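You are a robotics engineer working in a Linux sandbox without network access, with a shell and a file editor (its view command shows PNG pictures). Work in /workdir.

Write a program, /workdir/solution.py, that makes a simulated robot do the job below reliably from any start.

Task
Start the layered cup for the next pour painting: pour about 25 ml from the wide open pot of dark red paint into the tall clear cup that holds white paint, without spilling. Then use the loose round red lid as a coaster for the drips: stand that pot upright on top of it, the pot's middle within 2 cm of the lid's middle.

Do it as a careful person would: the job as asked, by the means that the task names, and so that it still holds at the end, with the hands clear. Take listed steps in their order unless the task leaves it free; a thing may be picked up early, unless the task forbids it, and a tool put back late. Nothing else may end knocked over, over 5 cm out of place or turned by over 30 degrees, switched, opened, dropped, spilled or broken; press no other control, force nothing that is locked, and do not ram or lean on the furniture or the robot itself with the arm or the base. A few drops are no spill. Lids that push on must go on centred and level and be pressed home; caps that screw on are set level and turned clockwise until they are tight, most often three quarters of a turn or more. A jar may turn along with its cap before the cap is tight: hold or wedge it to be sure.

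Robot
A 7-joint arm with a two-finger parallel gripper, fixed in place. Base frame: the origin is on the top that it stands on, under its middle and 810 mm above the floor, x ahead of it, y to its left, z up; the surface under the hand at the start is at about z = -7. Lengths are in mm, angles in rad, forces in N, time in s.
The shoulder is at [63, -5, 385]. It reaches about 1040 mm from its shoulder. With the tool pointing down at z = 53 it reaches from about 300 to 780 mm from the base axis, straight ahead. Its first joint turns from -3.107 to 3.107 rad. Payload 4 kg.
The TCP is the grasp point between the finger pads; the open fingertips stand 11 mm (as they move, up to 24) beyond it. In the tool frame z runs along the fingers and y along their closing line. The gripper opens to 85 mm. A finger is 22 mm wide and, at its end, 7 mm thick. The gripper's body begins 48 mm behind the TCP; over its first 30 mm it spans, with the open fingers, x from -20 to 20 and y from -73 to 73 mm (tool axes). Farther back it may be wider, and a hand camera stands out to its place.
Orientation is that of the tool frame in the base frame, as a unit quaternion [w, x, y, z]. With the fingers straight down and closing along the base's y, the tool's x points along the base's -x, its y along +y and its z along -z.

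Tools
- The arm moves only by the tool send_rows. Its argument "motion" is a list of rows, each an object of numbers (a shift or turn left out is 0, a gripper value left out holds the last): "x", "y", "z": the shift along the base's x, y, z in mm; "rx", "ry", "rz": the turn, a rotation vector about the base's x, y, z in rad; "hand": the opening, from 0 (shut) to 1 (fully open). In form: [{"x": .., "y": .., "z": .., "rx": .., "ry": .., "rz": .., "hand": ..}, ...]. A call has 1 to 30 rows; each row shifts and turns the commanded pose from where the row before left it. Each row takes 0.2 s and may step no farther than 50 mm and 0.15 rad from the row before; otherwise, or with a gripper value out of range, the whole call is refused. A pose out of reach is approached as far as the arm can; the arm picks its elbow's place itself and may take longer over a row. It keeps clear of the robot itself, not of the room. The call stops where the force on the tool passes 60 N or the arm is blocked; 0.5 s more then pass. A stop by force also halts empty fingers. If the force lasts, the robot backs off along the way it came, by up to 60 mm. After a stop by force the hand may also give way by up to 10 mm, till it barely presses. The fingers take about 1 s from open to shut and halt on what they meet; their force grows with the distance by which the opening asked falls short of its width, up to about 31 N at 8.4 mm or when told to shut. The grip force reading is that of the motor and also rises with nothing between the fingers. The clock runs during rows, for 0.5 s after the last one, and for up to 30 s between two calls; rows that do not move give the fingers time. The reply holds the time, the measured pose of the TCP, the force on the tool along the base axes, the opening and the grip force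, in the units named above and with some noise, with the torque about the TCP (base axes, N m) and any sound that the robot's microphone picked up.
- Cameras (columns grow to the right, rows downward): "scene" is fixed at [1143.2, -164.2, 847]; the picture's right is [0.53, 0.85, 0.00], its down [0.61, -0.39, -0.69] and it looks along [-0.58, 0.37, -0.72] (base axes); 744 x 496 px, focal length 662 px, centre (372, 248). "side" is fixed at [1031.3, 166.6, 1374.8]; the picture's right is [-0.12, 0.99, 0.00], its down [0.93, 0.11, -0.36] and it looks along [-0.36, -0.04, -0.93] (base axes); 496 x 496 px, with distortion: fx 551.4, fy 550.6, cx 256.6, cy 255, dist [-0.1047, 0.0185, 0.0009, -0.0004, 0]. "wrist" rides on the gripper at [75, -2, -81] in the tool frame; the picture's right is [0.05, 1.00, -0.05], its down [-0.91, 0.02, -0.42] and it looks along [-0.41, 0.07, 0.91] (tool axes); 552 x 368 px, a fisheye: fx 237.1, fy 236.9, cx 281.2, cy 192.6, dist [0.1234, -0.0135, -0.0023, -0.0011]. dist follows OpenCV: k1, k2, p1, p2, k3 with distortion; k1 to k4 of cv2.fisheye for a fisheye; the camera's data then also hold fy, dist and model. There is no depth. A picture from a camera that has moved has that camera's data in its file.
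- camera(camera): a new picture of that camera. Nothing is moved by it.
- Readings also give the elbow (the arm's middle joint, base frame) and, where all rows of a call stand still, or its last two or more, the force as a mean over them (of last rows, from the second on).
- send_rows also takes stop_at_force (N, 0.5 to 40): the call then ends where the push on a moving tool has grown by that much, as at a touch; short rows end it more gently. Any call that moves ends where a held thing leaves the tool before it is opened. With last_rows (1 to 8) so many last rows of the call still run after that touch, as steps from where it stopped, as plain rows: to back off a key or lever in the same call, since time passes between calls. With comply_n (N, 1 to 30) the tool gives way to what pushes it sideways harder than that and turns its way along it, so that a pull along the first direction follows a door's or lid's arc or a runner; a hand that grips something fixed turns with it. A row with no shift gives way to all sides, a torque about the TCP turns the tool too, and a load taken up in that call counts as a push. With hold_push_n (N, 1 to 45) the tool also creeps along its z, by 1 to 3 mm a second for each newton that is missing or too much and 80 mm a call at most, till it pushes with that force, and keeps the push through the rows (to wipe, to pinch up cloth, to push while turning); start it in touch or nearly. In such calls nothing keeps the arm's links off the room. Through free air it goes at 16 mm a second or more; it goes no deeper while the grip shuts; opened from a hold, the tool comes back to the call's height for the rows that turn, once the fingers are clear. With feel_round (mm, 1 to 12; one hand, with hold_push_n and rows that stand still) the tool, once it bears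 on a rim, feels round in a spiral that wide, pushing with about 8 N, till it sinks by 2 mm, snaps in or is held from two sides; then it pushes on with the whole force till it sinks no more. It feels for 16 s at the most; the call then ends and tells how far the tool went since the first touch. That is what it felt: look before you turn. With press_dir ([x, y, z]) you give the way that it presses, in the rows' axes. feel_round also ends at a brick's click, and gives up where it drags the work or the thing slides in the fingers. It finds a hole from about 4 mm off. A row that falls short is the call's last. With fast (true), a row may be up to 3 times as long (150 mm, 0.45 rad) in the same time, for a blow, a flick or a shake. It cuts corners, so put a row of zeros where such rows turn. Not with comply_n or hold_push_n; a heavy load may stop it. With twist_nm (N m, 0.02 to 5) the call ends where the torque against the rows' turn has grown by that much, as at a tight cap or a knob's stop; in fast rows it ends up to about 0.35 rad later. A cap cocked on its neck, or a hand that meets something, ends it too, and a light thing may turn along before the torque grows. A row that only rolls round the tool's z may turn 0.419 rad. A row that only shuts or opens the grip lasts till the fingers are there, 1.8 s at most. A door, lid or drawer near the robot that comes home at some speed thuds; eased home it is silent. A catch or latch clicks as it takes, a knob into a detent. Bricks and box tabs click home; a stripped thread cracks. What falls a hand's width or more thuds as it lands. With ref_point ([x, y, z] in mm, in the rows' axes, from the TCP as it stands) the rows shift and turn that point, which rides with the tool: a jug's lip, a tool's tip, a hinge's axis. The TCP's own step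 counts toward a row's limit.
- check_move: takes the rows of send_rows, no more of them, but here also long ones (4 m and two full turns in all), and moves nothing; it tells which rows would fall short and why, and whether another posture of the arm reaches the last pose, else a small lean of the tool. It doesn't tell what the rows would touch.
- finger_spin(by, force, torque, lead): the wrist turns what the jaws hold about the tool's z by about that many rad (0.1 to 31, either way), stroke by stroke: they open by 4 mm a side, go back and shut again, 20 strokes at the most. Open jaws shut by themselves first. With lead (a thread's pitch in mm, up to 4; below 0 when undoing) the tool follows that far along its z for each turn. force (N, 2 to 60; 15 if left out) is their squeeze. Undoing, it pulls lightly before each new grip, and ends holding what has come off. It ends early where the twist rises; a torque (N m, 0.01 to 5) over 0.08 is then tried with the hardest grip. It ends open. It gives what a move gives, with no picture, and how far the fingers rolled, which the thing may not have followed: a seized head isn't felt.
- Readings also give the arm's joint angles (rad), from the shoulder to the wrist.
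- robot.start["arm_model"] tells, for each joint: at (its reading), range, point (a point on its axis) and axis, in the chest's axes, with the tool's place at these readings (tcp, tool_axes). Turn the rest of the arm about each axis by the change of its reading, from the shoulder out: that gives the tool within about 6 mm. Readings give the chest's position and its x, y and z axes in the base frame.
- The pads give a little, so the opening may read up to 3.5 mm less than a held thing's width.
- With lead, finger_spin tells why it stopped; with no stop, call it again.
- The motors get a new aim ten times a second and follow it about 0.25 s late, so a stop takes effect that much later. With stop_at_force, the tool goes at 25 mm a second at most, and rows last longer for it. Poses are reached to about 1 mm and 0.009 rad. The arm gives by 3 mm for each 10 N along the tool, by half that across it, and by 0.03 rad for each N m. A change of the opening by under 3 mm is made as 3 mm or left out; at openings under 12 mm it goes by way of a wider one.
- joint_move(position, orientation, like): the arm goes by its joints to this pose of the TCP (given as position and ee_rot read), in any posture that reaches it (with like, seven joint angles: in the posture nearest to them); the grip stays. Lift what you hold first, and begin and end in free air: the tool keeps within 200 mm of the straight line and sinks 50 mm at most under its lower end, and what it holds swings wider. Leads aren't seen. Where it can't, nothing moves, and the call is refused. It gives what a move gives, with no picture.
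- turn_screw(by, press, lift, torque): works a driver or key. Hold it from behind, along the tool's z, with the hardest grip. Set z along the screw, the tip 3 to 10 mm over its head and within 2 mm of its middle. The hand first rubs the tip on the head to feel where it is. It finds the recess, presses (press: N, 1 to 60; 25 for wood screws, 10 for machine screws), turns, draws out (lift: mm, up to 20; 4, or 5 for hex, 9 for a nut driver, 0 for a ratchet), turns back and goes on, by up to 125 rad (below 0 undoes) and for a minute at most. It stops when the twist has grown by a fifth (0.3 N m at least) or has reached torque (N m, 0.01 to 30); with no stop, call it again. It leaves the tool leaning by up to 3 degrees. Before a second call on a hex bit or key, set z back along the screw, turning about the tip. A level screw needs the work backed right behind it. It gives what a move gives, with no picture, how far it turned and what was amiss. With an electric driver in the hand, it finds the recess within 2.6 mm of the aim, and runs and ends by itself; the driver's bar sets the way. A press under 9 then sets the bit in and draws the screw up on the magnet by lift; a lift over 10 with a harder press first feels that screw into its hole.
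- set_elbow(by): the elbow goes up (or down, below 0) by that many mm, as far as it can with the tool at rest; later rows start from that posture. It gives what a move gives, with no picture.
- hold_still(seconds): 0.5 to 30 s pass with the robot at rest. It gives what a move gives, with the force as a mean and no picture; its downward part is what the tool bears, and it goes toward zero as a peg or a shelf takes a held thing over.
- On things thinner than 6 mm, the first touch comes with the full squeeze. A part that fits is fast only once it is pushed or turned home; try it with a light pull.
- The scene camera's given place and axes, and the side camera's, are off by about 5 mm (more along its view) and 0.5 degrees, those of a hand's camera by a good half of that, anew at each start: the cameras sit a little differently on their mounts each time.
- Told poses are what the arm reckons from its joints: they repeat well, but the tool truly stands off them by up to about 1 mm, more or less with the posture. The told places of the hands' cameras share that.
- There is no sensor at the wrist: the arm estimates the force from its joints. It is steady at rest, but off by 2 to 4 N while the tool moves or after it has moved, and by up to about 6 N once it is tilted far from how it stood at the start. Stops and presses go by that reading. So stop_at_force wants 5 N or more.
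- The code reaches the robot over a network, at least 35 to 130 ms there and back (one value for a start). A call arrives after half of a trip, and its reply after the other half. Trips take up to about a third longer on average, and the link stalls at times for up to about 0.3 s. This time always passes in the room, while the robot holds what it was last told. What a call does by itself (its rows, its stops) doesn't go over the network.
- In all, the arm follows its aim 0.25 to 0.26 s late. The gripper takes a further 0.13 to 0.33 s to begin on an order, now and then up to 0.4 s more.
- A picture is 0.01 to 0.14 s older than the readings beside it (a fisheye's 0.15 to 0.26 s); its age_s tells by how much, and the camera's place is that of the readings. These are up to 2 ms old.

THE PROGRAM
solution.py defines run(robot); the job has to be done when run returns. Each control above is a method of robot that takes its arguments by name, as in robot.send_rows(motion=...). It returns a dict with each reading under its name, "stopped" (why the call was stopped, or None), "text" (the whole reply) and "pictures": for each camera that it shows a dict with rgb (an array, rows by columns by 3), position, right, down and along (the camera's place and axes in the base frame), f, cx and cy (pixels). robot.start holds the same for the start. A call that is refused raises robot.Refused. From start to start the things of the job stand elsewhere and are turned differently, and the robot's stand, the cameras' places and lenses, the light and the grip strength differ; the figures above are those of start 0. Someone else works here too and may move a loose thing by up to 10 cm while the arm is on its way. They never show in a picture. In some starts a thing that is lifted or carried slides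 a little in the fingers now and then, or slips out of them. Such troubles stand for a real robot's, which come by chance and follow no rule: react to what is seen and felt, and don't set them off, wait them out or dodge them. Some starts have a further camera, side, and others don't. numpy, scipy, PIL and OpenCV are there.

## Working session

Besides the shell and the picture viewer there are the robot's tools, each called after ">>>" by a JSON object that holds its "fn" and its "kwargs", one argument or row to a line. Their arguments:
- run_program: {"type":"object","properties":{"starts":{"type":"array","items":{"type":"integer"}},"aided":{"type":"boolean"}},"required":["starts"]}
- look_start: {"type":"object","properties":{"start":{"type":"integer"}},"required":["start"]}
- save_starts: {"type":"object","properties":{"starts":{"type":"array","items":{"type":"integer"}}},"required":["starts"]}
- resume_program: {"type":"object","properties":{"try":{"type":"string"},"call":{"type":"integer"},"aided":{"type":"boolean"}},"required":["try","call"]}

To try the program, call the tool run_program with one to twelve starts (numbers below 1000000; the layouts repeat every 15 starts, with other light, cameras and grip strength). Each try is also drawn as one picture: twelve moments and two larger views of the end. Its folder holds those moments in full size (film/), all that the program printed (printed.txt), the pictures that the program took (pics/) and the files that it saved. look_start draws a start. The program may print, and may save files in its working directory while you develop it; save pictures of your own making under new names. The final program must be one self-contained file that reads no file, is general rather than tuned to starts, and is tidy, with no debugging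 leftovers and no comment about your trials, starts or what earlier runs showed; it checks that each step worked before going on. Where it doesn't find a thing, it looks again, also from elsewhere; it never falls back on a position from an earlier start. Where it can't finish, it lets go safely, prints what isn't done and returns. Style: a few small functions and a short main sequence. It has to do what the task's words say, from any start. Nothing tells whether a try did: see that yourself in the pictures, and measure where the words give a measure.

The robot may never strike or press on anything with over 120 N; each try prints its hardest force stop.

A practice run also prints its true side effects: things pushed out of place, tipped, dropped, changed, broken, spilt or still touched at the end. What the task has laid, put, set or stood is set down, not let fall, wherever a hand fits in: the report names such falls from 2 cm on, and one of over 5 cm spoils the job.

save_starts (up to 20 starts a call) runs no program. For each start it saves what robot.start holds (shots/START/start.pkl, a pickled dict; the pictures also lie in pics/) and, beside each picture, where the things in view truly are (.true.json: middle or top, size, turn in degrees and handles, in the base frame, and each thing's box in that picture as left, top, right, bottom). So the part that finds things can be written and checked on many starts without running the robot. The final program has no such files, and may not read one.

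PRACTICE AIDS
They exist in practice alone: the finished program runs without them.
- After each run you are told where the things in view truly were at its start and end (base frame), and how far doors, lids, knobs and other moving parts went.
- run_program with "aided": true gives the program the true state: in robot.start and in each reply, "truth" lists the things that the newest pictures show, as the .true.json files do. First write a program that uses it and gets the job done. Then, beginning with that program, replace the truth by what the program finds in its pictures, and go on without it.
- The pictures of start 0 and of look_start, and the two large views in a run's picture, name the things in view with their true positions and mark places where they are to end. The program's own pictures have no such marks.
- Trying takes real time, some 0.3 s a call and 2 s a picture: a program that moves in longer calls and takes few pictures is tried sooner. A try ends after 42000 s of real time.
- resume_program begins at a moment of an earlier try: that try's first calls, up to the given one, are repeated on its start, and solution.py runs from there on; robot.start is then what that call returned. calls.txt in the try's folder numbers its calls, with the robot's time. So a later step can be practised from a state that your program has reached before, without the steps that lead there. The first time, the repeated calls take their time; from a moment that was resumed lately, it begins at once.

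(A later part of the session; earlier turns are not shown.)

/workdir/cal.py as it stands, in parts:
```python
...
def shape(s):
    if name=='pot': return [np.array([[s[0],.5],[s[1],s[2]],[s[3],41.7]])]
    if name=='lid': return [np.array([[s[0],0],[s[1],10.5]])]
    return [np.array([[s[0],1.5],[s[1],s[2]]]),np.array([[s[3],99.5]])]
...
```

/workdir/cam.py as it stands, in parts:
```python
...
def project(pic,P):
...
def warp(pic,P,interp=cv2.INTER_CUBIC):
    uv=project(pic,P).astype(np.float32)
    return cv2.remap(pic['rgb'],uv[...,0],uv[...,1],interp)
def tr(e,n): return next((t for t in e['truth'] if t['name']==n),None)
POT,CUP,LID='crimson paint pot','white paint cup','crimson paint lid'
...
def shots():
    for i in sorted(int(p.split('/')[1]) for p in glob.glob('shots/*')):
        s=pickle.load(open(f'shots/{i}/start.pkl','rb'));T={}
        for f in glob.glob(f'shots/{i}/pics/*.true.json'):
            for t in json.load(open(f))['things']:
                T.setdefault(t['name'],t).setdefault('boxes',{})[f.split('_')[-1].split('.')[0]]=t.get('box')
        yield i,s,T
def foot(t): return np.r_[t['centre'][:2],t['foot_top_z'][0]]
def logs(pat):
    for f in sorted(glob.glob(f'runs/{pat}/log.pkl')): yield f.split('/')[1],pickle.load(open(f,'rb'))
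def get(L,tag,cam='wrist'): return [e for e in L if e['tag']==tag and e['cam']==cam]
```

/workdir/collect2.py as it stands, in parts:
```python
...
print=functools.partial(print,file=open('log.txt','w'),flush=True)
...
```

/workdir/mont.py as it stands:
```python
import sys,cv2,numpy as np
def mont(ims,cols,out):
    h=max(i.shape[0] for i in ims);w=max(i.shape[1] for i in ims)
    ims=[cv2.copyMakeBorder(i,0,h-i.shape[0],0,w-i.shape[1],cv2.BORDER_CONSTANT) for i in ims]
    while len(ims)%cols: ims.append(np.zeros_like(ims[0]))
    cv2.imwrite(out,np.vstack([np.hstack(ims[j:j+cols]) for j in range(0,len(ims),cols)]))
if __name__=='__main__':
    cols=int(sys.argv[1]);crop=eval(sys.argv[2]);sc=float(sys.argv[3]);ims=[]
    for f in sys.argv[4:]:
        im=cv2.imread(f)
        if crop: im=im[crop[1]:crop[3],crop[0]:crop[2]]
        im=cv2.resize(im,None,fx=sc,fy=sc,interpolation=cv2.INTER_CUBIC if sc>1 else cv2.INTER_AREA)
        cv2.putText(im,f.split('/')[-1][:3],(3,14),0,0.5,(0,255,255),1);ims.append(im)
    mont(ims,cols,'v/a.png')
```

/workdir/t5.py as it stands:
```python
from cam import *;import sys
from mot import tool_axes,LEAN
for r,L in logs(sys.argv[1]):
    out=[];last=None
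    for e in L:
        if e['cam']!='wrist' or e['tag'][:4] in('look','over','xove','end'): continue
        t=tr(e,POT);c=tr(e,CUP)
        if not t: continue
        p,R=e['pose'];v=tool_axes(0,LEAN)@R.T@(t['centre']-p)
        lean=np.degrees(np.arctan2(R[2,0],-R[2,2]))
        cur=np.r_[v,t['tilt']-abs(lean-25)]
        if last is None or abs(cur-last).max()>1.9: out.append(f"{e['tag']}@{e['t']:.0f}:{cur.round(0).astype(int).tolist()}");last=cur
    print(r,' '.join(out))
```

View /workdir/v/a.png

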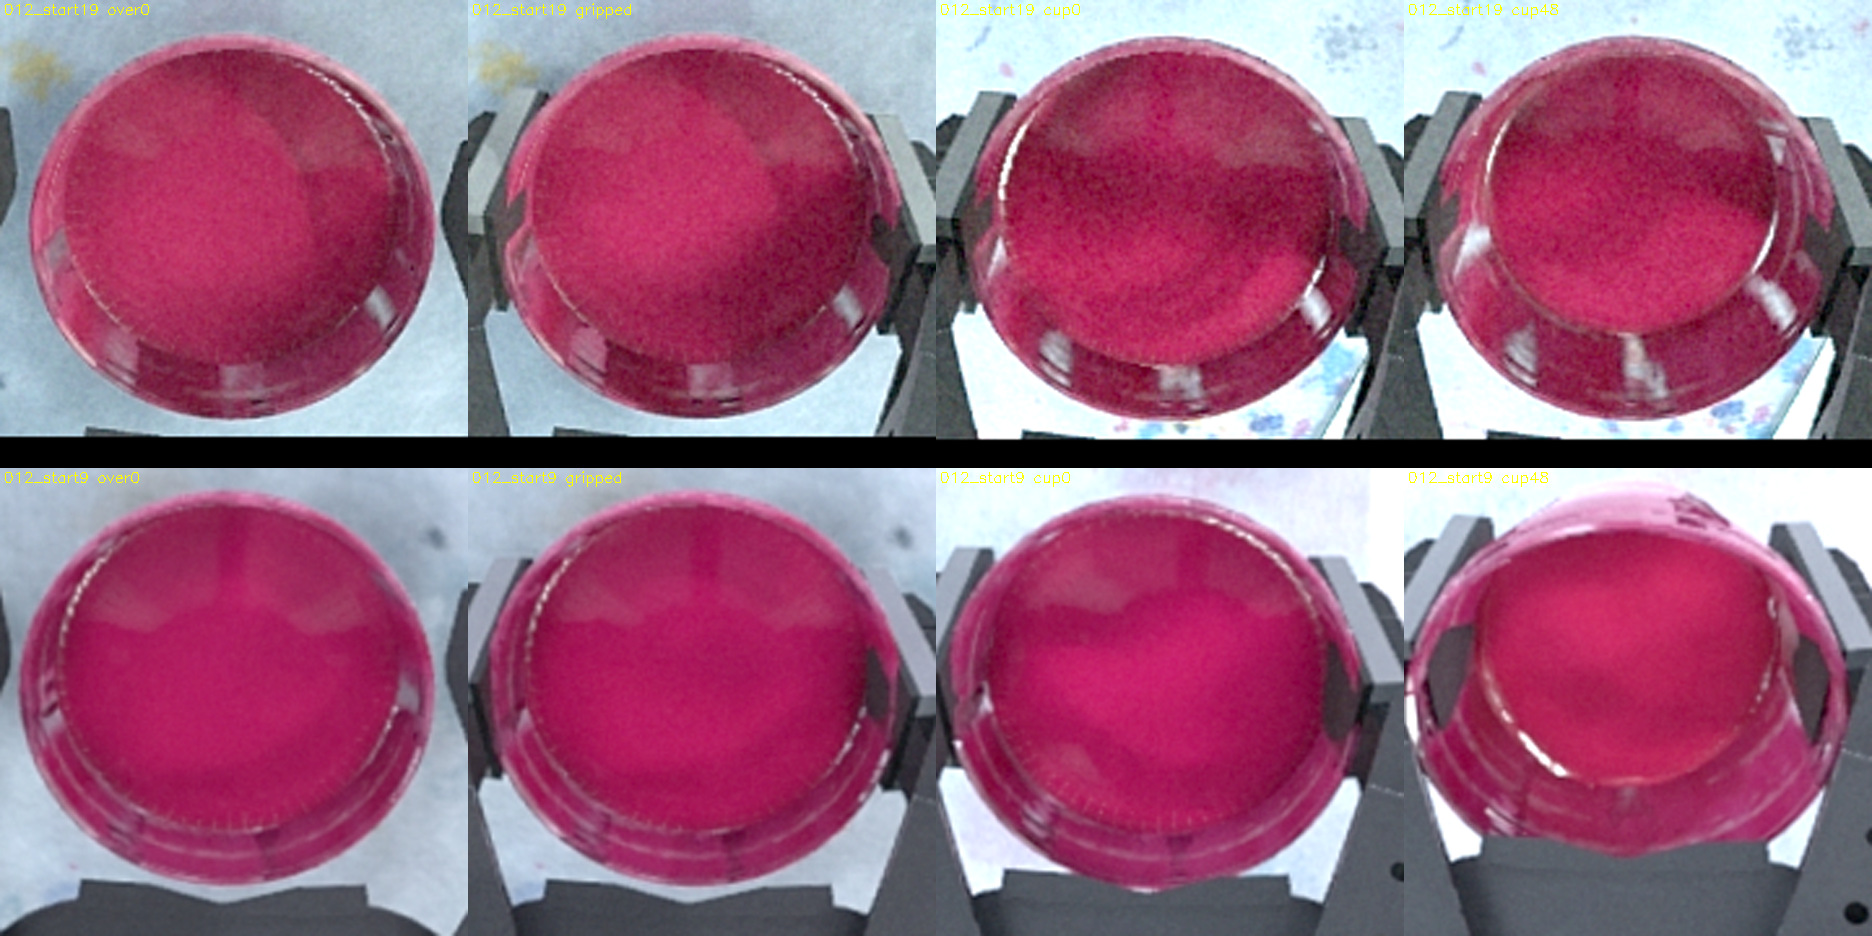

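```bash
cd /workdir && python t5.py '01*'; cat t6.py; cat t3.py; cat t4.py
```

```text
010_start0 gripped@37:[-1, 0, -8, 0]
010_start12 gripped@37:[-1, 0, -7, 0]
010_start14 gripped@34:[1, 0, -5, 0]
010_start16 gripped@39:[-1, 0, -6, 0] open@147:[-1, 0, -12, -5]
010_start3 gripped@34:[2, 0, -5, 0] trouble@36:[-1, -11, -91, 0]
010_start4 gripped@36:[1, 0, -4, 0] cup43@70:[2, -2, -3, 3] tilt47@86:[2, -1, -3, -1] cup47@97:[2, -1, -3, 3] tilt51@112:[2, -1, -3, -1] cup51@124:[1, -2, -3, 3] lid110@130:[1, 0, 1, 2]
011_start0 gripped@39:[-4, 0, -8, 0] cup0@47:[-4, 0, -9, 3] tilt40@62:[-6, 2, -11, -1] cup40@77:[-5, 2, -10, 5] tilt44@92:[-14, 2, -14, -1] cup44@107:[-14, 2, -14, 6] tilt49@122:[-14, 2, -14, -1] cup49@137:[-13, 1, -14, 6] open@153:[-14, 3, -19, 0]
011_start10 xgripped@34:[-3, 0, -6, 1] slip@41:[0, -6, -126, 0] gripped@53:[-3, 0, -6, 1] lifted@57:[-2, -1, -27, 0] tilt25@66:[-5, -2, -27, -5] cup40@91:[-5, -2, -28, 6] tilt44@105:[-6, -2, -26, -8] cup44@120:[-7, -2, -27, 8] tilt49@135:[-7, -1, -26, -8] cup49@150:[-7, -2, -25, 8] lid110@157:[-7, -1, -22, 5] open@166:[-7, -2, -23, 0]
011_start11 gripped@37:[-1, 0, -5, 0]
011_start13 gripped@36:[-4, -1, -6, 0]
011_start16 gripped@40:[-3, 0, -8, 0] lifted@44:[-1, -2, -29, 13] tilt25@53:[-12, -2, -27, -12] tilt40@63:[-13, -2, -25, -18] cup40@78:[-13, -2, -26, 19] tilt44@93:[-13, -2, -26, -18] cup44@109:[-14, -3, -29, 13] tilt49@124:[-18, -2, -25, -26] cup49@140:[-16, -3, -29, 17] lid110@147:[-16, -2, -29, 15] trouble@151:[-14, -2, -26, 5]
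011_start2 gripped@38:[-2, 0, -7, 0] cup49@141:[-4, -1, -8, 2] open@159:[-3, 0, -9, 0]
011_start3 gripped@34:[-1, 1, -5, 0] cup0@44:[-1, -1, -6, 4] tilt25@48:[-1, -2, -5, -5] cup40@71:[-1, -2, -5, 7] tilt44@85:[0, -3, -5, -9] cup44@99:[-1, -3, -9, 14] tilt49@113:[0, -2, -8, -13] cup49@127:[0, -3, -8, 14] open@142:[3, -3, -14, 0]
011_start5 gripped@36:[-3, 0, -5, 1] cup44@101:[-3, 2, -4, 3] tilt49@115:[-3, 1, -4, 0] cup49@129:[-3, 2, -5, 3] open@147:[-3, 1, -6, 0]
011_start6 gripped@38:[-2, 0, -8, 0] lifted@42:[-3, 0, -12, 0] lid110@142:[-6, -2, -10, 7] open@153:[-5, -4, -13, 0]
012_start19 gripped@21:[-3, 0, -7, 0]
012_start9 gripped@24:[-3, 0, -6, 1] tilt25@39:[-7, -1, -3, 4] tilt20@58:[-8, -1, 0, 6] cup48@75:[-7, 0, 2, 10] open@96:[0, -1, -2, 0]
from cam import *;from vis import *;import sys,time
from mot import tool_axes,LEAN
OUT={}
for r,L in logs(sys.argv[1]):
    p=np.array([-2,0,11,0,0.]);ref=None;E=[];Q=[];S=[]
    for j,e in enumerate(L):
        if e['cam']!='wrist' or e['tag'][:3] not in('gri','lif','cup','til'): continue
        t=tr(e,POT);tcp,R=e['pose'];U=R@tool_axes(0,LEAN).T
        p,q,(f,ax)=in_hand(e['pic'],tcp,U,p)
        OUT[r,j]=(p,q,f,ax)
        if ref is None: a0=p[3:].copy()
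        ax2=U@Rot.from_rotvec([*(p[3:]-a0),0]).as_matrix()
        err=np.r_[U.T@(f+21*ax[:,2]-t['centre']),np.degrees(np.arccos(ax2[2,2]))-t['tilt']]
        if ref is None: ref=np.r_[err[:3],0]
        E.append(err-ref);Q.append(q)
    E=np.array(E);print(r[2:],'a0',np.degrees(a0).round(1),'maxpos',abs(E).max(0)[:3].round(1),'tilt err',E[:,3].round(1),'q',np.min(Q).round(2))
pickle.dump(OUT,open('inhand.pkl','wb'))
from cam import *;from vis import *;import time,sys
from multiprocessing import Pool
def job(a):
    i,s,T=a;out=[]
    for cam,pic in s['pictures'].items():
        for n,N in (('pot',POT),('lid',LID),('cup',CUP)):
            m,seen=maps(pic,n)
            pk=np.argwhere((m==ndimage.maximum_filter(m,17))&(m>.15));pk=pk[np.argsort(-m[tuple(pk.T)])][:12]
            out.append((i,cam,n,[(GRID[tuple(p)],m[tuple(p)]) for p in pk],foot(T[N])))
    return out
if __name__=='__main__':
    t=time.time()
    R=sum(Pool(2).imap(job,shots()),[]);pickle.dump(R,open('peaks.pkl','wb'));print(time.time()-t)
    for cam in ('scene','side','wrist'):
        for n in ('pot','lid','cup'):
            rk=[];er=[];sc=[]
            for i,c,m,pk,f in R:
                if (c,m)!=(cam,n): continue
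                d=[np.linalg.norm((p-f)[:2]) for p,_ in pk]
                k=next((k for k,x in enumerate(d) if x<45),12);rk.append(k)
                if k<12: er.append(d[k]);sc.append(pk[k][1])
            print(cam,n,np.bincount(rk),np.percentile(er,[50,90,100]),np.percentile(sc,[0,10,50]))
from cam import *;from vis import *;import sys
for r,L in logs(sys.argv[1]):
    for n,N in (('pot',POT),('lid',LID),('cup',CUP)):
        es=get(L,'look_'+n);f=foot(tr(es[-1],N))
        p,q=locate([e['pic'] for e in es],n,f)
        print(r,n,p[:3]-f,p[3:].round(3).tolist(),q)
    es=get(L,'over120')+get(L,'over55')+get(L,'over0');f=foot(tr(es[-1],POT))
    p,q=locate([e['pic'] for e in es],'pot',f);print('      over',p[:3]-f,p[3].round(3),q)
```

```bash
cd /workdir && cat > t12.py <<'E'
from cam import *
from mont import mont
import sys
ims=[]
sc=float(sys.argv[4]) if len(sys.argv)>4 else 2.6
for name,L in logs(sys.argv[1]):
    for tag in sys.argv[2].split(','):
        es=get(L,tag)
        if not es: continue
        e=es[-1];t=tr(e,POT);u,v=project(e['pic'],np.array(t['centre'])+15*(e['pose'][1]@[.42,0,-.9])).astype(int)
        im=cv2.copyMakeBorder(e['pic']['rgb'],100,100,100,100,0)[v+100-90:v+100+90,u+100-90:u+100+90].astype(np.float32)
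        im=(255*(im/np.median(im[...,0])/2.3).clip(0,1)**.7).astype('uint8')[...,::-1].copy()
        im=cv2.resize(im,None,fx=sc,fy=sc,interpolation=cv2.INTER_CUBIC)
        cv2.putText(im,name[2:4]+name[9:]+' '+tag,(3,14),0,0.5,(0,255,255),1);ims.append(im)
mont(ims,int(sys.argv[3]),'v/a.png')
E
python t12.py '011*' gripped,tilt25,tilt49,cup49 8 1.35
```

```text
(no output)
```

View /workdir/v/a.png

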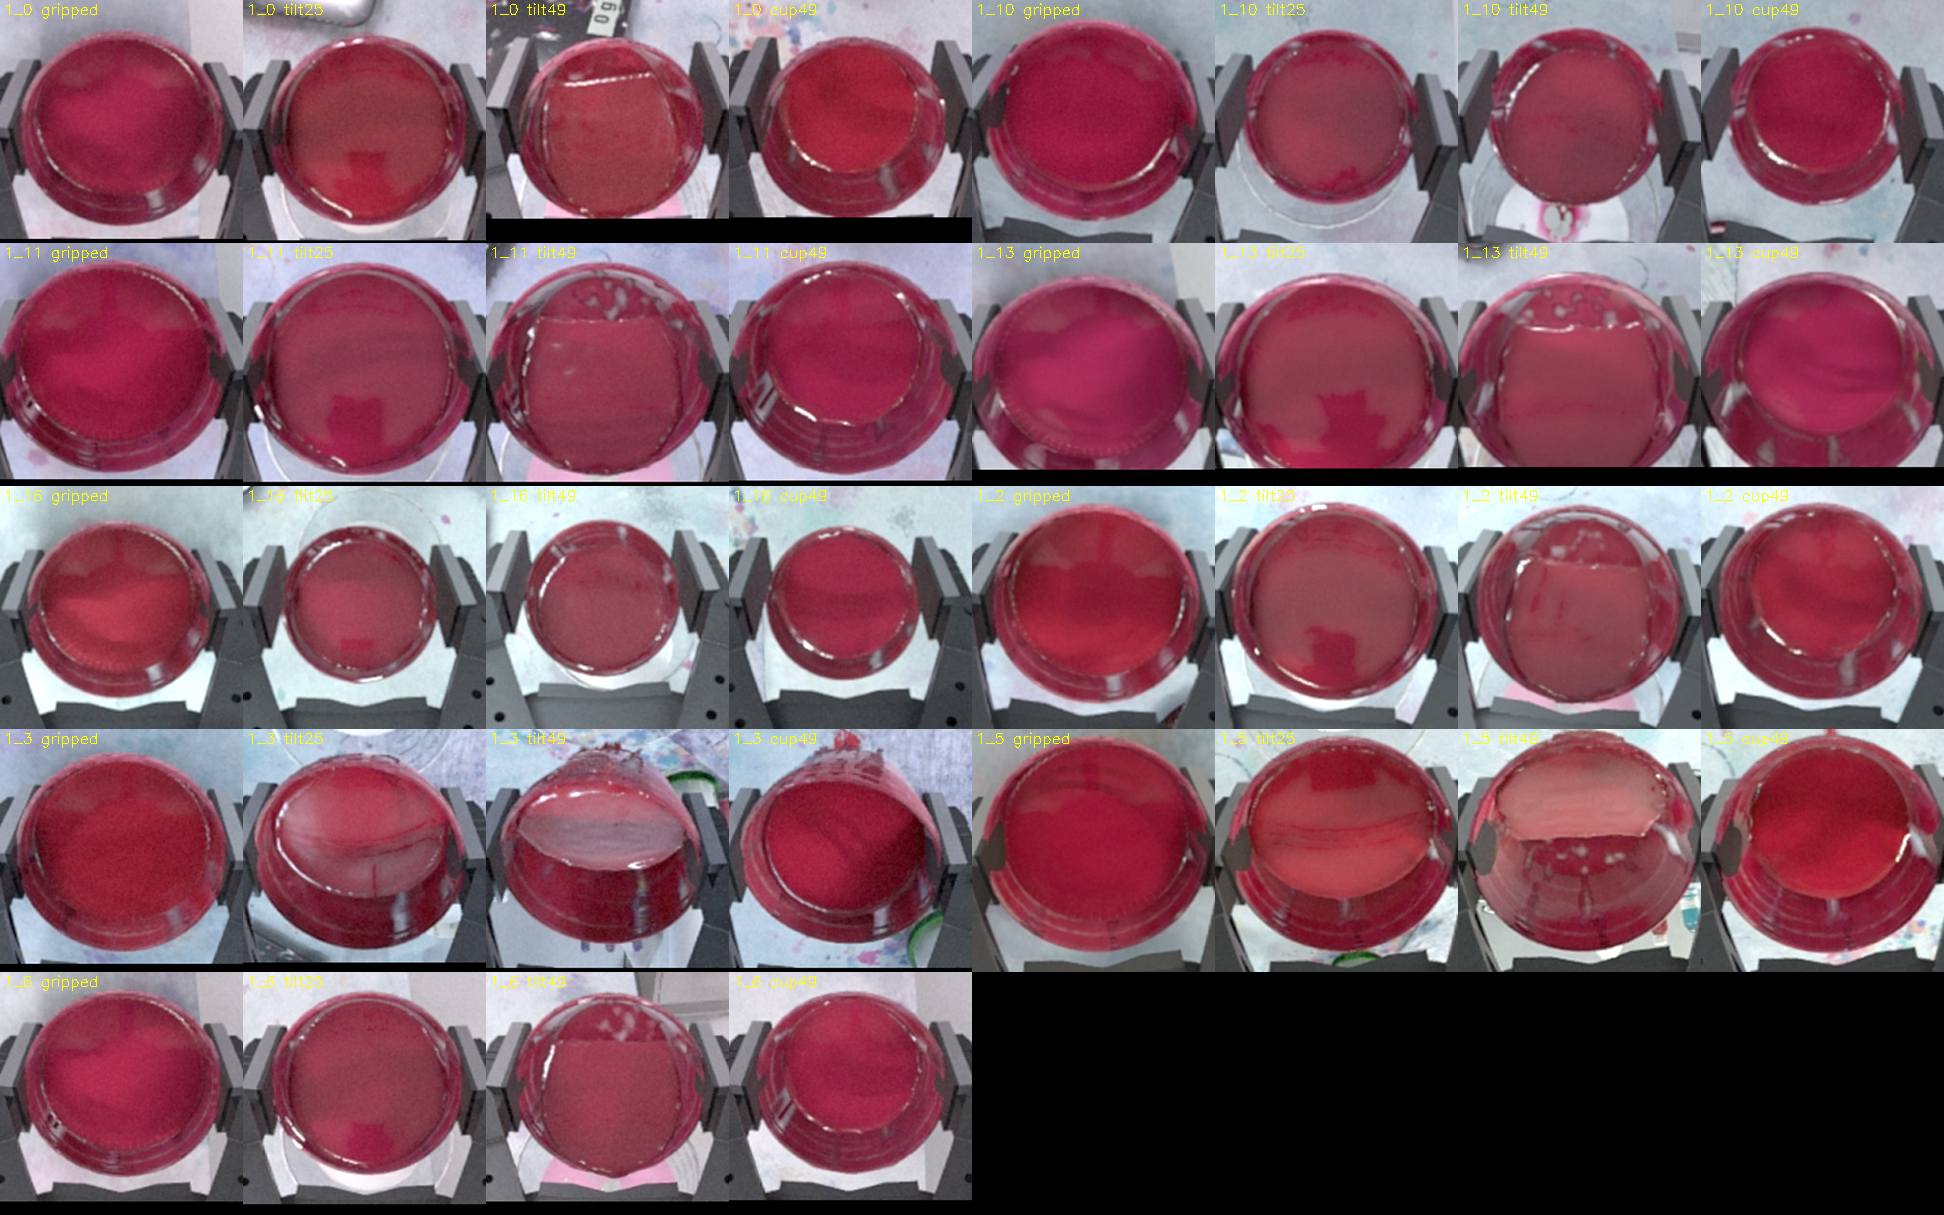

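```bash
cd /workdir
python - <<'E'
from cam import *
from collections import defaultdict
D=defaultdict(list)
for i,s,T in shots():
    for n,t in T.items():
        if 'foot_top_z' in t:
            d=[np.linalg.norm((foot(t)-foot(T[k]))[:2])-t['size'][1]/2 for k in (POT,CUP,LID)]
            D[n].append([t['foot_top_z'][1]-T[POT]['foot_top_z'][0],*t['size'],t.get('tilt',0),*d,np.hypot(t['centre'][0]-60,t['centre'][1])])
        else: D[n+str(list(t))].append([0]*9)
for n,v in D.items():
    v=np.array(v);print(n,len(v),'top',v[:,0].max(),'size',v[0,1:4],'tilt',set(v[:,4]),'mind',v[:,5:8].min(0).round(),'r',v[:,8].min().round(),v[:,8].max().round())
for i,s,T in shots():
    if i<15: print(i,[(round(np.hypot(*(foot(T[k])[:2]-[60,0]))),round(np.degrees(np.arctan2(foot(T[k])[1],foot(T[k])[0]-60)))) for k in (POT,CUP,LID)],s['position'],s['joint angles'][:3],list(s['pictures']))
E
```

```text
crimson paint pot 100 top 43.0 size [64. 62. 42.] tilt {np.float64(0.0)} mind [-31.  68.  78.] r 382.0 649.0
white paint cup 100 top 101.0 size [ 84.  82. 100.] tilt {np.float64(0.0)} mind [ 58. -41. 240.] r 240.0 868.0
crimson paint lid 100 top 11.0 size [71. 71. 11.] tilt {np.float64(0.0)} mind [ 74. 246. -36.] r 295.0 806.0
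blower switch['name', 'centre', 'handles', 'moves', 'axis', 'pivot', 'now', 'shut_open', 'box', 'boxes'] 28 top 0 size [0 0 0] tilt {np.int64(0)} mind [0 0 0] r 0 0
battery pack 31 top 54.0 size [42. 18. 42.] tilt {np.float64(0.0)} mind [225. 325. 118.] r 259.0 417.0
mini blower 28 top 65.0 size [173.  98.  61.] tilt {np.float64(0.0)} mind [226. 335. 114.] r 301.0 418.0
wet painted panel 19 top 31.0 size [254. 254.  28.] tilt {np.float64(0.0)} mind [221. 401. 204.] r 435.0 548.0
blower impeller['name', 'centre', 'moves', 'axis', 'pivot', 'now', 'shut_open', 'box', 'boxes'] 16 top 0 size [0 0 0] tilt {np.int64(0)} mind [0 0 0] r 0 0
blower impeller['name', 'centre', 'moves', 'axis', 'pivot', 'now', 'shut_open', 'boxes'] 10 top 0 size [0 0 0] tilt {np.int64(0)} mind [0 0 0] r 0 0
bottle cap 5 top 187.0 size [34. 34. 18.] tilt {np.float64(0.0)} mind [627. 558. 618.] r 792.0 834.0
thin white paint pot 11 top 49.0 size [62. 61. 46.] tilt {np.float64(0.0)} mind [237. 231. 450.] r 428.0 732.0
thin white paint lid 9 top 11.0 size [70. 70. 11.] tilt {np.float64(180.0)} mind [232. 227. 446.] r 428.0 527.0
magenta paint pot 9 top 49.0 size [48. 46. 46.] tilt {np.float64(0.0)} mind [302. 294. 488.] r 483.0 747.0
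mixing cup 8 top 86.0 size [74. 72. 85.] tilt {np.float64(0.0)} mind [361. 386. 590.] r 374.0 464.0
magenta paint lid 8 top 11.0 size [54. 53. 11.] tilt {np.float64(180.0)} mind [298. 290. 485.] r 483.0 580.0
gold paint pot 7 top 51.0 size [46. 45. 48.] tilt {np.float64(0.0)} mind [381. 372. 550.] r 536.0 631.0
gold paint lid 5 top 11.0 size [55. 55. 11.] tilt {np.float64(180.0)} mind [376. 367. 545.] r 536.0 631.0
purple paint pot 4 top 51.0 size [47. 46. 48.] tilt {np.float64(0.0)} mind [447. 438. 600.] r 595.0 688.0
purple paint lid 2 top 11.0 size [54. 54. 11.] tilt {np.float64(180.0)} mind [503. 434. 596.] r 595.0 626.0
stir stick 6 top 154.0 size [ 18.   2. 150.] tilt {np.float64(10.0)} mind [505. 514. 761.] r 418.0 466.0
stick holder 2 top 45.0 size [150.  60.  45.] tilt {np.float64(0.0)} mind [510. 503. 787.] r 446.0 447.0
small measuring cup 2 top 45.0 size [48. 47. 45.] tilt {np.float64(0.0)} mind [531. 593. 655.] r 556.0 556.0
kitchen scale 2 top 18.0 size [170. 220.  18.] tilt {np.float64(0.0)} mind [353. 273. 614.] r 230.0 270.0
kitchen scale tare button['name', 'centre', 'handles', 'moves', 'axis', 'now', 'shut_open', 'box', 'boxes'] 1 top 0 size [0 0 0] tilt {np.int64(0)} mind [0 0 0] r 0 0
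0 [(649, -2), (868, 14), (323, 17)] [342.8, 250.7, 337.8] [0.545, 0.25, -0.22] ['scene', 'wrist', 'side']
1 [(482, -37), (791, -37), (295, -42)] [128.6, -441.1, 377.3] [-1.374, 0.353, 0.066] ['scene', 'wrist', 'side']
2 [(382, -14), (617, -6), (301, -1)] [413.1, -201.2, 424.7] [-0.213, 0.239, 0.4] ['scene', 'wrist', 'side']
3 [(568, 48), (441, 39), (733, 46)] [240.7, 461.0, 341.9] [1.129, 0.496, -0.103] ['scene', 'wrist', 'side']
4 [(448, 43), (240, 60), (747, 41)] [297.9, 361.3, 430.3] [0.941, 0.297, -0.061] ['scene', 'wrist', 'side']
5 [(558, 1), (284, 15), (796, -4)] [323.5, 326.5, 353.4] [0.82, 0.318, -0.091] ['scene', 'wrist', 'side']
6 [(641, -9), (764, -7), (328, 7)] [349.9, -415.7, 335.8] [-0.834, 0.522, 0.213] ['scene', 'wrist', 'side']
7 [(493, -2), (635, 1), (327, 13)] [475.9, 88.0, 422.7] [-0.475, 0.464, -1.066] ['scene', 'wrist', 'side']
8 [(499, -10), (787, -2), (309, 10)] [470.2, -272.3, 371.1] [-0.284, 0.485, 0.494] ['scene', 'wrist', 'side']
9 [(426, 0), (626, 2), (310, 16)] [471.9, -235.6, 372.4] [-0.209, 0.44, 0.482] ['scene', 'wrist', 'side']
10 [(428, 40), (603, 45), (310, 57)] [308.7, 349.5, 363.6] [0.869, 0.33, -0.108] ['scene', 'wrist', 'side']
11 [(581, -5), (834, 5), (317, 9)] [528.0, 129.0, 404.3] [-0.258, 0.6, -0.969] ['scene', 'wrist', 'side']
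12 [(514, -9), (297, 12), (806, -2)] [465.7, 279.9, 395.8] [0.422, 0.471, -0.297] ['scene', 'wrist', 'side']
13 [(562, -11), (694, 4), (299, 6)] [441.7, 306.1, 366.1] [0.576, 0.469, -0.155] ['scene', 'wrist', 'side']
14 [(520, 49), (483, 59), (739, 48)] [85.4, 451.8, 364.0] [1.454, 0.38, -0.084] ['scene', 'wrist', 'side']
```

View /workdir/start0/pics/000_scene.png

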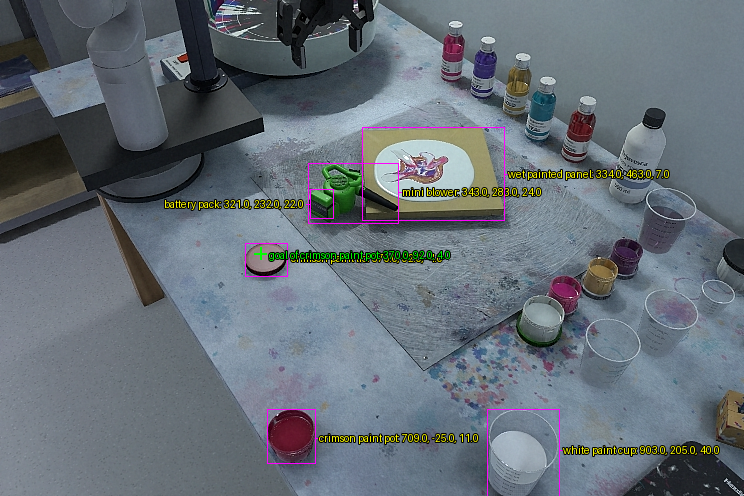

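```bash
cd /workdir && cat > vis2.py <<'E'
import functools
import cv2
import numpy as np
from scipy import ndimage
from scipy.spatial.transform import Rotation

UP = np.array([0.0, 0.0, 1.0])
PROFILES = {"pot": np.array([[25.8, 0.5], [32.4, 37.0], [31.9, 41.7]]),
            "lid": np.array([[35.3, 0.0], [35.3, 10.5]]),
            "cup": np.array([[31.0, 1.5], [36.5, 56.0]])}
ROUND = np.array([[np.cos(a), np.sin(a), 0] for a in np.arange(48) * np.pi / 24])
K = dict(eps=.012, leps=.012, lw=1.0, rw=0.0, sat=.5, lmax=.0, r0=24.9, r1=.17, rin=30.7)

class View:
    def __init__(self, pic):
        self.pic = pic
        self.eye = np.array(pic["position"], float)
        self.axes = np.array([pic[k] for k in ("right", "down", "along")], float).T
        rgb = pic["rgb"].astype(np.float32)
        self.rgb = rgb / (1.25 * np.percentile(rgb[::4, ::4], 70, axis=(0, 1))).astype(np.float32)
        self.fields = {}

    def project(self, points):
        pic, k = self.pic, self.pic.get("dist")
        x, y, z = ((points - self.eye).reshape(-1, 3) @ self.axes).T.astype(np.float32)
        r = np.hypot(x, y) + 1e-6
        t = np.arctan2(r, z)
        if pic.get("model") == "fisheye":
            terms = k
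        else:
            t, terms = np.tan(np.minimum(t, 0.9)), [] if k is None else [k[0], k[1], k[4]]
        s = t * np.polyval(np.float32([*terms[::-1], 1]), t * t) / r
        u, v = pic["cx"] - 0.5 + pic["f"] * s * x, pic["cy"] - 0.5 + pic.get("fy", pic["f"]) * s * y
        return (u + 1j * v).astype(np.complex64).reshape(points.shape[:-1])

    def field(self, kind, blur):
        if (kind, blur) not in self.fields:
            if kind == "line":
                g = (gradient(np.log(self.rgb + 0.12), 0.8) ** 2).sum(-1)
                g = ndimage.gaussian_filter(g, blur)
                g /= np.sqrt(abs(g)) + 1e-9
                g /= (1-K['lmax'])*abs(g) + K['lmax']*ndimage.maximum_filter(abs(g), 2 * round(2 * blur) + 1) + K['leps']
            else:
                g = -gradient(self.rgb[..., 0] - (0 if kind == "cup" else self.rgb[..., 1]), blur)
                g /= K['sat']*abs(g) + (1-K['sat'])*ndimage.maximum_filter(abs(g), 2 * round(2 * blur) + 1) + K['eps'] / blur
            self.fields[kind, blur] = np.dstack([g.real, g.imag]).astype(np.float32)
        return self.fields[kind, blur]

    def support(self, kind, loops, shown, blur):
        pixels = self.project(loops)
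        normals = 1j * (np.roll(pixels, -1, -1) - np.roll(pixels, 1, -1))
        normals = (normals / (abs(normals) + 1e-6)) ** (2 if kind == "line" else 1)
        seen = cv2.remap(self.field(kind, blur), pixels.view(np.float32).reshape(len(loops), -1, 2), None, cv2.INTER_LINEAR)
        fit = (seen.view(np.complex64).reshape(pixels.shape) * normals.conj()).real * shown
        return np.maximum(fit, 0).reshape(len(loops), -1).sum(1) / loops.shape[-2]

    def outline(self, name, feet, axes, blur, every=1):
        profile, ways = PROFILES[name], ROUND[::every]
        eye = np.linalg.solve(axes, (self.eye - feet)[..., None])[..., 0]
        out, up = (eye @ ways.T)[:, None] - profile[:, :1], eye[:, None, 2:] - profile[:, 1:]
        slope = out / up
        shown = slope == slope.min(1, keepdims=True)
        return self.support(name, place(profile[:, None, :1] * ways + profile[:, None, 1:] * UP, feet, axes), shown, blur)

def place(points, feet, axes):
    return feet[:, None, None] + points @ axes.transpose(0, 2, 1)[:, None]

def gradient(image, blur):
    dy, dx = np.gradient(cv2.GaussianBlur(image, (0, 0), blur), axis=(0, 1))
    return dx + 1j * dy

def search(score, start, spread, blurs=(3, 3, 3, 2, 2, 2, 1, 1, 1, 1, 1, 1, 1, 1), n=300):
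    random, mean, cov = np.random.default_rng(0), np.array(start, float), np.diag(np.square(spread))
    for blur in blurs:
        tries = random.multivariate_normal(mean, cov, n)
        best = tries[np.argsort(score(tries, blur))[-n // 8:]]
        mean, cov = best.mean(0), 0.2 * cov + 0.8 * (best - mean).T @ (best - mean) / len(best)
    return mean, score(mean[None], 1)[0]

def locate(views, name, guess, spread=8):
    def score(tries, blur):
        axes = tries[:, 3, None, None] * np.eye(3)
        s = np.mean([v.outline(name, tries[:, :3], axes, blur) for v in views], 0)
        if name == "cup":
            s = .6 * s + .4 * np.mean([v.support("line", place(42 * ROUND + 99.5 * UP, tries[:, :3], axes), 1, blur) for v in views], 0)
        return s
    return search(score, [*guess, 1], [spread, spread, 8, .03])

def inner(z): return np.minimum(K['r0'] + K['r1'] * z, K['rin'])
def volume(level): return (np.pi * inner(np.arange(1.5, level, .01)) ** 2).sum() / 1e5

def paint_line(view, feet, axes, levels, blur):
    slope = axes[:, 2] @ ROUND.T / axes[:, 2, 2:]
    z = levels[:, None]
    for _ in range(3):
        z = levels[:, None] - inner(z) * slope
    line = inner(z)[..., None] * ROUND + z[..., None] * UP
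    return view.support("line", place(line[:, None], feet, axes), (ROUND[:, 0] < 0.7) & (z[:,None] > 2) & (z[:,None] < 36), blur)

def held(tries, tcp, upright):
    axes = upright @ Rotation.from_rotvec(tries[:, 3:6] * [1, 1, 0]).as_matrix()
    return tcp + tries[:, :3] @ upright.T - 38 * axes[:, :, 2], axes

def in_hand(view, tcp, upright, start, spread, ring=True, prior=0.004):
    def score(tries, blur):
        feet, axes = held(tries, tcp, upright)
        s = view.outline("pot", feet, axes, blur)
        if ring: s = s + K['lw'] * paint_line(view, feet, axes, tries[:, 5], blur)
        if K['rw']: s = s + K['rw'] * view.support("line", place(K['rin'] * ROUND + 41.7 * UP, feet, axes), ROUND[:, 0] > .6, blur)
        return s - prior * (((tries - start) / spread) ** 2).sum(1)
    p, s = search(score, start, spread)
    return p, s, score(np.array(start)[None], 1)[0]
E
cat > t13.py <<'E'
from cam import *;from vis2 import *;import sys,time
for r,L in logs(sys.argv[1]):
    o=[]
    for n,N in (('pot',POT),('lid',LID),('cup',CUP)):
        es=get(L,'look_'+n)
        if not es: continue
        f=foot(tr(es[-1],N));V=[View(e['pic']) for e in es];t=time.time()
        p,q=locate(V,n,f+[4,-4,4]);o.append(f"{n}{(p[:3]-f).round(1)} {p[3]:.3f} q{q:.2f}")
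        if n!='cup':
            p,q=locate(V,'lid' if n=='pot' else 'pot',f);o.append(f"(x z{p[2]-f[2]:.0f} {p[3]:.2f} q{q:.2f})")
    es=get(L,'over120')+get(L,'over55')+get(L,'over0');f=foot(tr(es[-1],POT));V=[View(e['pic']) for e in es];t=time.time()
    p,q=locate(V,'pot',f);print(r[2:4]+r[9:],*o,'over',(p[:3]-f).round(1),p[3].round(3),q.round(2),round(time.time()-t,2))
E
python t13.py '01*'
```

```text
0_0 pot[-3.9 -0.9 -3.4] 1.006 q0.83 (x z28 0.92 q0.83) lid[-4.  -1.9  1.8] 0.974 q0.81 (x z-28 1.04 q0.73) cup[-3.6 -1.6 -3.1] 1.005 q0.88 over [-3.6 -0.7 -2. ] 1.001 0.82 0.13
0_12 pot[-0.4  2.7  3. ] 1.001 q0.82 (x z34 0.92 q0.82) lid[-1.3  2.5  1.9] 0.996 q0.84 (x z-31 1.09 q0.84) cup[-1.9  1.6  0.6] 1.005 q0.78 over [-1.4  2.4  1.9] 1.007 0.84 0.12
0_14 pot[ 3.   0.6 -0.1] 1.006 q0.86 (x z32 0.91 q0.86) lid[ 3.2 -0.2  0.3] 0.997 q0.87 (x z-33 1.09 q0.87) cup[ 2.2 -0.1 -2.3] 1.010 q0.80 over [ 0.6  2.6 -0.6] 1.009 0.85 0.12
0_16 pot[-1.1  3.1  0.6] 0.990 q0.79 (x z32 0.90 q0.80) lid[-1.3  3.3  0.8] 0.970 q0.79 (x z-28 1.04 q0.70) cup[ 0.   2.4 -3.4] 1.005 q0.86 over [-1.1  2.8 -4.3] 1.015 0.83 0.12
0_3 pot[-3.5 -1.7 -2.7] 1.006 q0.85 (x z30 0.91 q0.85) lid[-4.1 -0.5 -4.2] 0.995 q0.85 (x z-37 1.09 q0.85) cup[-4.7 -1.3 -3.6] 1.004 q0.82 over [-1.8  1.6 -5. ] 1.01 0.85 0.12
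0_4 pot[ 4.5 -2.3  1.5] 1.004 q0.85 (x z34 0.91 q0.83) lid[ 3.9 -3.1  1.1] 0.997 q0.87 (x z-32 1.09 q0.87) cup[ 3.7 -1.8 -1.7] 1.011 q0.82 over [ 4.4  0.8 -0.1] 1.011 0.85 0.12
1_0 pot[-4.1 -0.8 -2.3] 1.003 q0.83 (x z29 0.92 q0.83) lid[-3.8 -1.7  2.5] 0.972 q0.81 (x z-28 1.04 q0.73) cup[-3.5 -1.7 -3.8] 1.007 q0.88 over [-3.5 -0.7 -2.1] 1.0 0.82 0.12
1_10 pot[-1.3  2.4 -1.5] 1.007 q0.83 (x z30 0.91 q0.82) lid[-1.4  2.2  1.7] 0.974 q0.84 (x z-30 1.05 q0.76) cup[-1.7  2.8 -0.5] 1.004 q0.82 over [0.8 2.2 1.1] 0.995 0.86 0.11
1_11 pot[-1.3  3.1  2.1] 0.997 q0.84 (x z34 0.90 q0.83) lid[-2.8  3.5  3.7] 0.971 q0.82 (x z-28 1.05 q0.74) cup[-2.6  2.3 -0. ] 1.003 q0.89 over [-1.8  2.1 -0.1] 1.004 0.81 0.12
1_13 pot[-2.3  0.7  4.8] 1.006 q0.81 (x z37 0.91 q0.81) lid[-0.9  0.1  9.1] 0.968 q0.80 (x z-22 1.05 q0.70) cup[-3.4  0.1  4.7] 1.002 q0.87 over [-3.7  1.3  5.2] 1.002 0.75 0.12
1_16 pot[-1.3  3.2 -0.1] 0.991 q0.79 (x z32 0.90 q0.80) lid[-1.5  3.3  0.7] 0.972 q0.79 (x z-30 1.04 q0.71) cup[-0.4  2.2 -4.1] 1.006 q0.87 over [-1.1  2.8 -4. ] 1.012 0.83 0.12
1_2 pot[-0.3  1.6 -1.9] 1.001 q0.81 (x z29 0.91 q0.79) lid[-1.1  0.8  0.5] 0.969 q0.82 (x z-31 1.05 q0.75) cup[ 0.3  1.  -2. ] 0.997 q0.85 over [ 0.3  0.8 -2.9] 1.005 0.84 0.12
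1_3 pot[-3.6 -1.8 -2.8] 1.004 q0.85 (x z30 0.91 q0.85) lid[-4.2 -0.5 -4.1] 0.996 q0.85 (x z-37 1.09 q0.85) cup[-4.5 -1.5 -3.6] 1.005 q0.81 over [-1.9  1.7 -5.3] 1.012 0.85 0.12
1_5 pot[ 0.9  0.4 -0.7] 1.001 q0.85 (x z32 0.91 q0.85) lid[ 1.1  0.2 -1.1] 0.997 q0.86 (x z-34 1.09 q0.86) cup[ 0.3 -0.2 -2.5] 1.010 q0.81 over [ 0.9 -0.   0.2] 0.999 0.84 0.12
1_6 pot[ 2.1  0.3 -3.2] 1.003 q0.84 (x z28 0.91 q0.84) lid[ 0.7  1.7 -3. ] 0.979 q0.81 (x z-34 1.05 q0.72) cup[ 2.7  0.4 -2.7] 1.003 q0.87 over [ 2.  -0.5 -2.6] 1.001 0.82 0.12
2_19 pot[-0.8  1.2  0.4] 1.007 q0.85 (x z33 0.91 q0.82) over [-0.7  0.4 -0.5] 1.011 0.85 0.13
2_9 pot[-0.5  1.9 -2.9] 1.007 q0.81 (x z29 0.91 q0.82) over [ 1.9  0.2 -2.4] 1.011 0.86 0.12
```

```bash
cd /workdir && sed -i 's/\[32.4, 37.0\], \[31.9, 41.7\]/[32.6, 37.0], [32.1, 41.7]/' vis2.py && cat > t14.py <<'E'
from cam import *;from vis2 import *;import sys,time
lv=np.arange(10,35,.1)
for r,L in logs(sys.argv[1]):
    o=[];tot=0;o2=[]
    for e in get(L,'look_pot')+get(L,'over120')+get(L,'over55')+get(L,'over0')+get(L,'gripped'):
        v=View(e['pic']);f=foot(tr(e,POT))
        p,q=search(lambda t,b:v.outline('pot',t,np.tile(np.eye(3),(len(t),1,1)),b),f,[4,4,4])
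        E=paint_line(v,np.tile(p,(len(lv),1)),np.tile(np.eye(3),(len(lv),1,1)),lv,1)
        z=lv[E.argmax()];o.append(f"{z:.1f}({E.max():.2f}/{E[abs(lv-z)>3].max():.2f})")
        if e['tag'] in('over0','over55'):
            R,Z=np.meshgrid(np.arange(27,32,.1),np.arange(22,34,.2));R=R.ravel();Z=Z.ravel()
            s=v.support('line',(p+R[:,None,None]*ROUND+Z[:,None,None]*UP)[:,None],1,1);o2.append(f"r{R[s.argmax()]:.1f} z{Z[s.argmax()]:.1f}")
    print(r[2:4]+r[9:],*o,*o2)
E
python t14.py '01*'
```

```text
0_0 34.9(0.63/0.61) 34.9(0.68/0.66) 34.9(0.64/0.60) 25.5(0.57/0.55) 27.6(0.51/0.44) 27.7(0.51/0.47) r30.2 z23.4 r30.5 z25.8
0_12 34.9(0.57/0.56) 24.2(0.61/0.58) 34.9(0.66/0.63) 26.7(0.58/0.52) 27.4(0.55/0.44) 27.9(0.52/0.45) r29.5 z26.6 r29.6 z27.4
0_14 24.6(0.62/0.60) 23.6(0.61/0.59) 23.5(0.66/0.65) 25.3(0.66/0.64) 27.4(0.53/0.52) 28.3(0.54/0.51) r30.0 z22.0 r30.5 z25.6
0_16 23.9(0.61/0.58) 34.9(0.61/0.58) 34.9(0.65/0.60) 25.2(0.59/0.56) 26.9(0.56/0.50) 27.9(0.51/0.49) r31.9 z33.8 r30.4 z25.8
0_3 34.9(0.63/0.62) 34.9(0.64/0.59) 34.9(0.66/0.62) 25.2(0.57/0.56) 26.9(0.48/0.46) 27.7(0.51/0.47) r31.9 z33.8 r28.4 z30.0
0_4 24.7(0.55/0.51) 24.9(0.62/0.60) 24.5(0.63/0.62) 26.8(0.59/0.58) 28.5(0.57/0.47) 28.1(0.60/0.49) r31.9 z33.8 r31.9 z23.4
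1_0 34.9(0.63/0.61) 34.9(0.68/0.67) 34.9(0.64/0.59) 23.9(0.57/0.56) 27.3(0.50/0.46) 28.1(0.53/0.48) r31.9 z33.8 r29.3 z28.2
1_10 24.0(0.58/0.54) 34.9(0.57/0.56) 34.9(0.58/0.54) 22.0(0.53/0.53) 22.4(0.51/0.49) 27.4(0.54/0.51) r31.9 z33.8 r30.7 z23.8
1_11 34.9(0.63/0.61) 34.9(0.66/0.62) 34.9(0.63/0.61) 24.6(0.57/0.54) 27.6(0.58/0.51) 27.3(0.55/0.50) r31.9 z33.8 r30.1 z27.2
1_13 23.6(0.60/0.59) 25.7(0.58/0.56) 23.3(0.58/0.58) 27.3(0.56/0.54) 28.2(0.55/0.44) 27.9(0.52/0.40) r27.5 z30.2 r29.5 z28.6
1_16 24.4(0.60/0.59) 34.9(0.62/0.59) 34.9(0.65/0.60) 25.1(0.60/0.56) 27.0(0.55/0.48) 26.8(0.55/0.49) r31.9 z33.8 r30.7 z25.0
1_2 23.2(0.60/0.58) 25.3(0.59/0.56) 22.8(0.65/0.64) 25.4(0.63/0.60) 27.6(0.57/0.49) 26.1(0.57/0.53) r29.8 z22.6 r29.9 z27.2
1_3 26.9(0.63/0.63) 34.9(0.65/0.61) 34.9(0.66/0.61) 25.3(0.58/0.56) 27.3(0.49/0.44) 27.2(0.48/0.47) r31.9 z33.8 r28.2 z30.6
1_5 24.7(0.63/0.62) 34.9(0.65/0.63) 23.8(0.64/0.64) 25.2(0.63/0.59) 27.7(0.57/0.51) 28.4(0.55/0.54) r29.7 z24.0 r31.2 z25.0
1_6 34.9(0.67/0.64) 34.9(0.66/0.64) 34.9(0.66/0.61) 27.4(0.53/0.53) 28.0(0.56/0.51) 34.6(0.55/0.53) r31.9 z33.8 r30.8 z24.8
2_19 26.7(0.53/0.49) 25.8(0.61/0.59) 22.6(0.64/0.63) 26.0(0.61/0.58) 27.8(0.60/0.45) 28.1(0.61/0.45) r30.0 z23.2 r30.3 z26.2
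2_9 24.3(0.63/0.60) 26.0(0.59/0.58) 34.9(0.66/0.62) 25.3(0.61/0.60) 28.2(0.59/0.58) 34.9(0.60/0.58) r31.9 z33.8 r31.9 z33.8
```

```bash
cd /workdir && cat > t15.py <<'E'
from cam import *;from vis2 import *;import sys;from mont import mont
ims=[]
for r,L in logs(sys.argv[1]):
    for e in get(L,'over55')+get(L,'over0')+get(L,'open'):
        v=View(e['pic']);f=foot(tr(e,POT))
        p,q=search(lambda t,b:v.outline('pot',t,np.tile(np.eye(3),(len(t),1,1)),b),f,[4,4,4])
        a,z=np.meshgrid(np.radians(np.arange(30,330,.5)),np.arange(44,8,-.2))
        rr=inner(z)
        P=p+np.stack([rr*np.cos(a),rr*np.sin(a),z],-1)
        im=warp(e['pic'],P).astype(float);im=(255*(im/np.median(im[...,0])/1.7).clip(0,1)**.8).astype('uint8')[...,::-1].copy()
        for zz in range(10,45,5): im[int((44-zz)/.2),::30]=(0,255,0) if zz%10==0 else (255,255,0)
        cv2.putText(im,r[2:4]+r[9:]+e['tag'],(3,176),0,.35,(0,255,255));ims.append(im)
mont(ims,3,'v/a.png')
E
python t15.py '010*'
```

```text
(no output)
```

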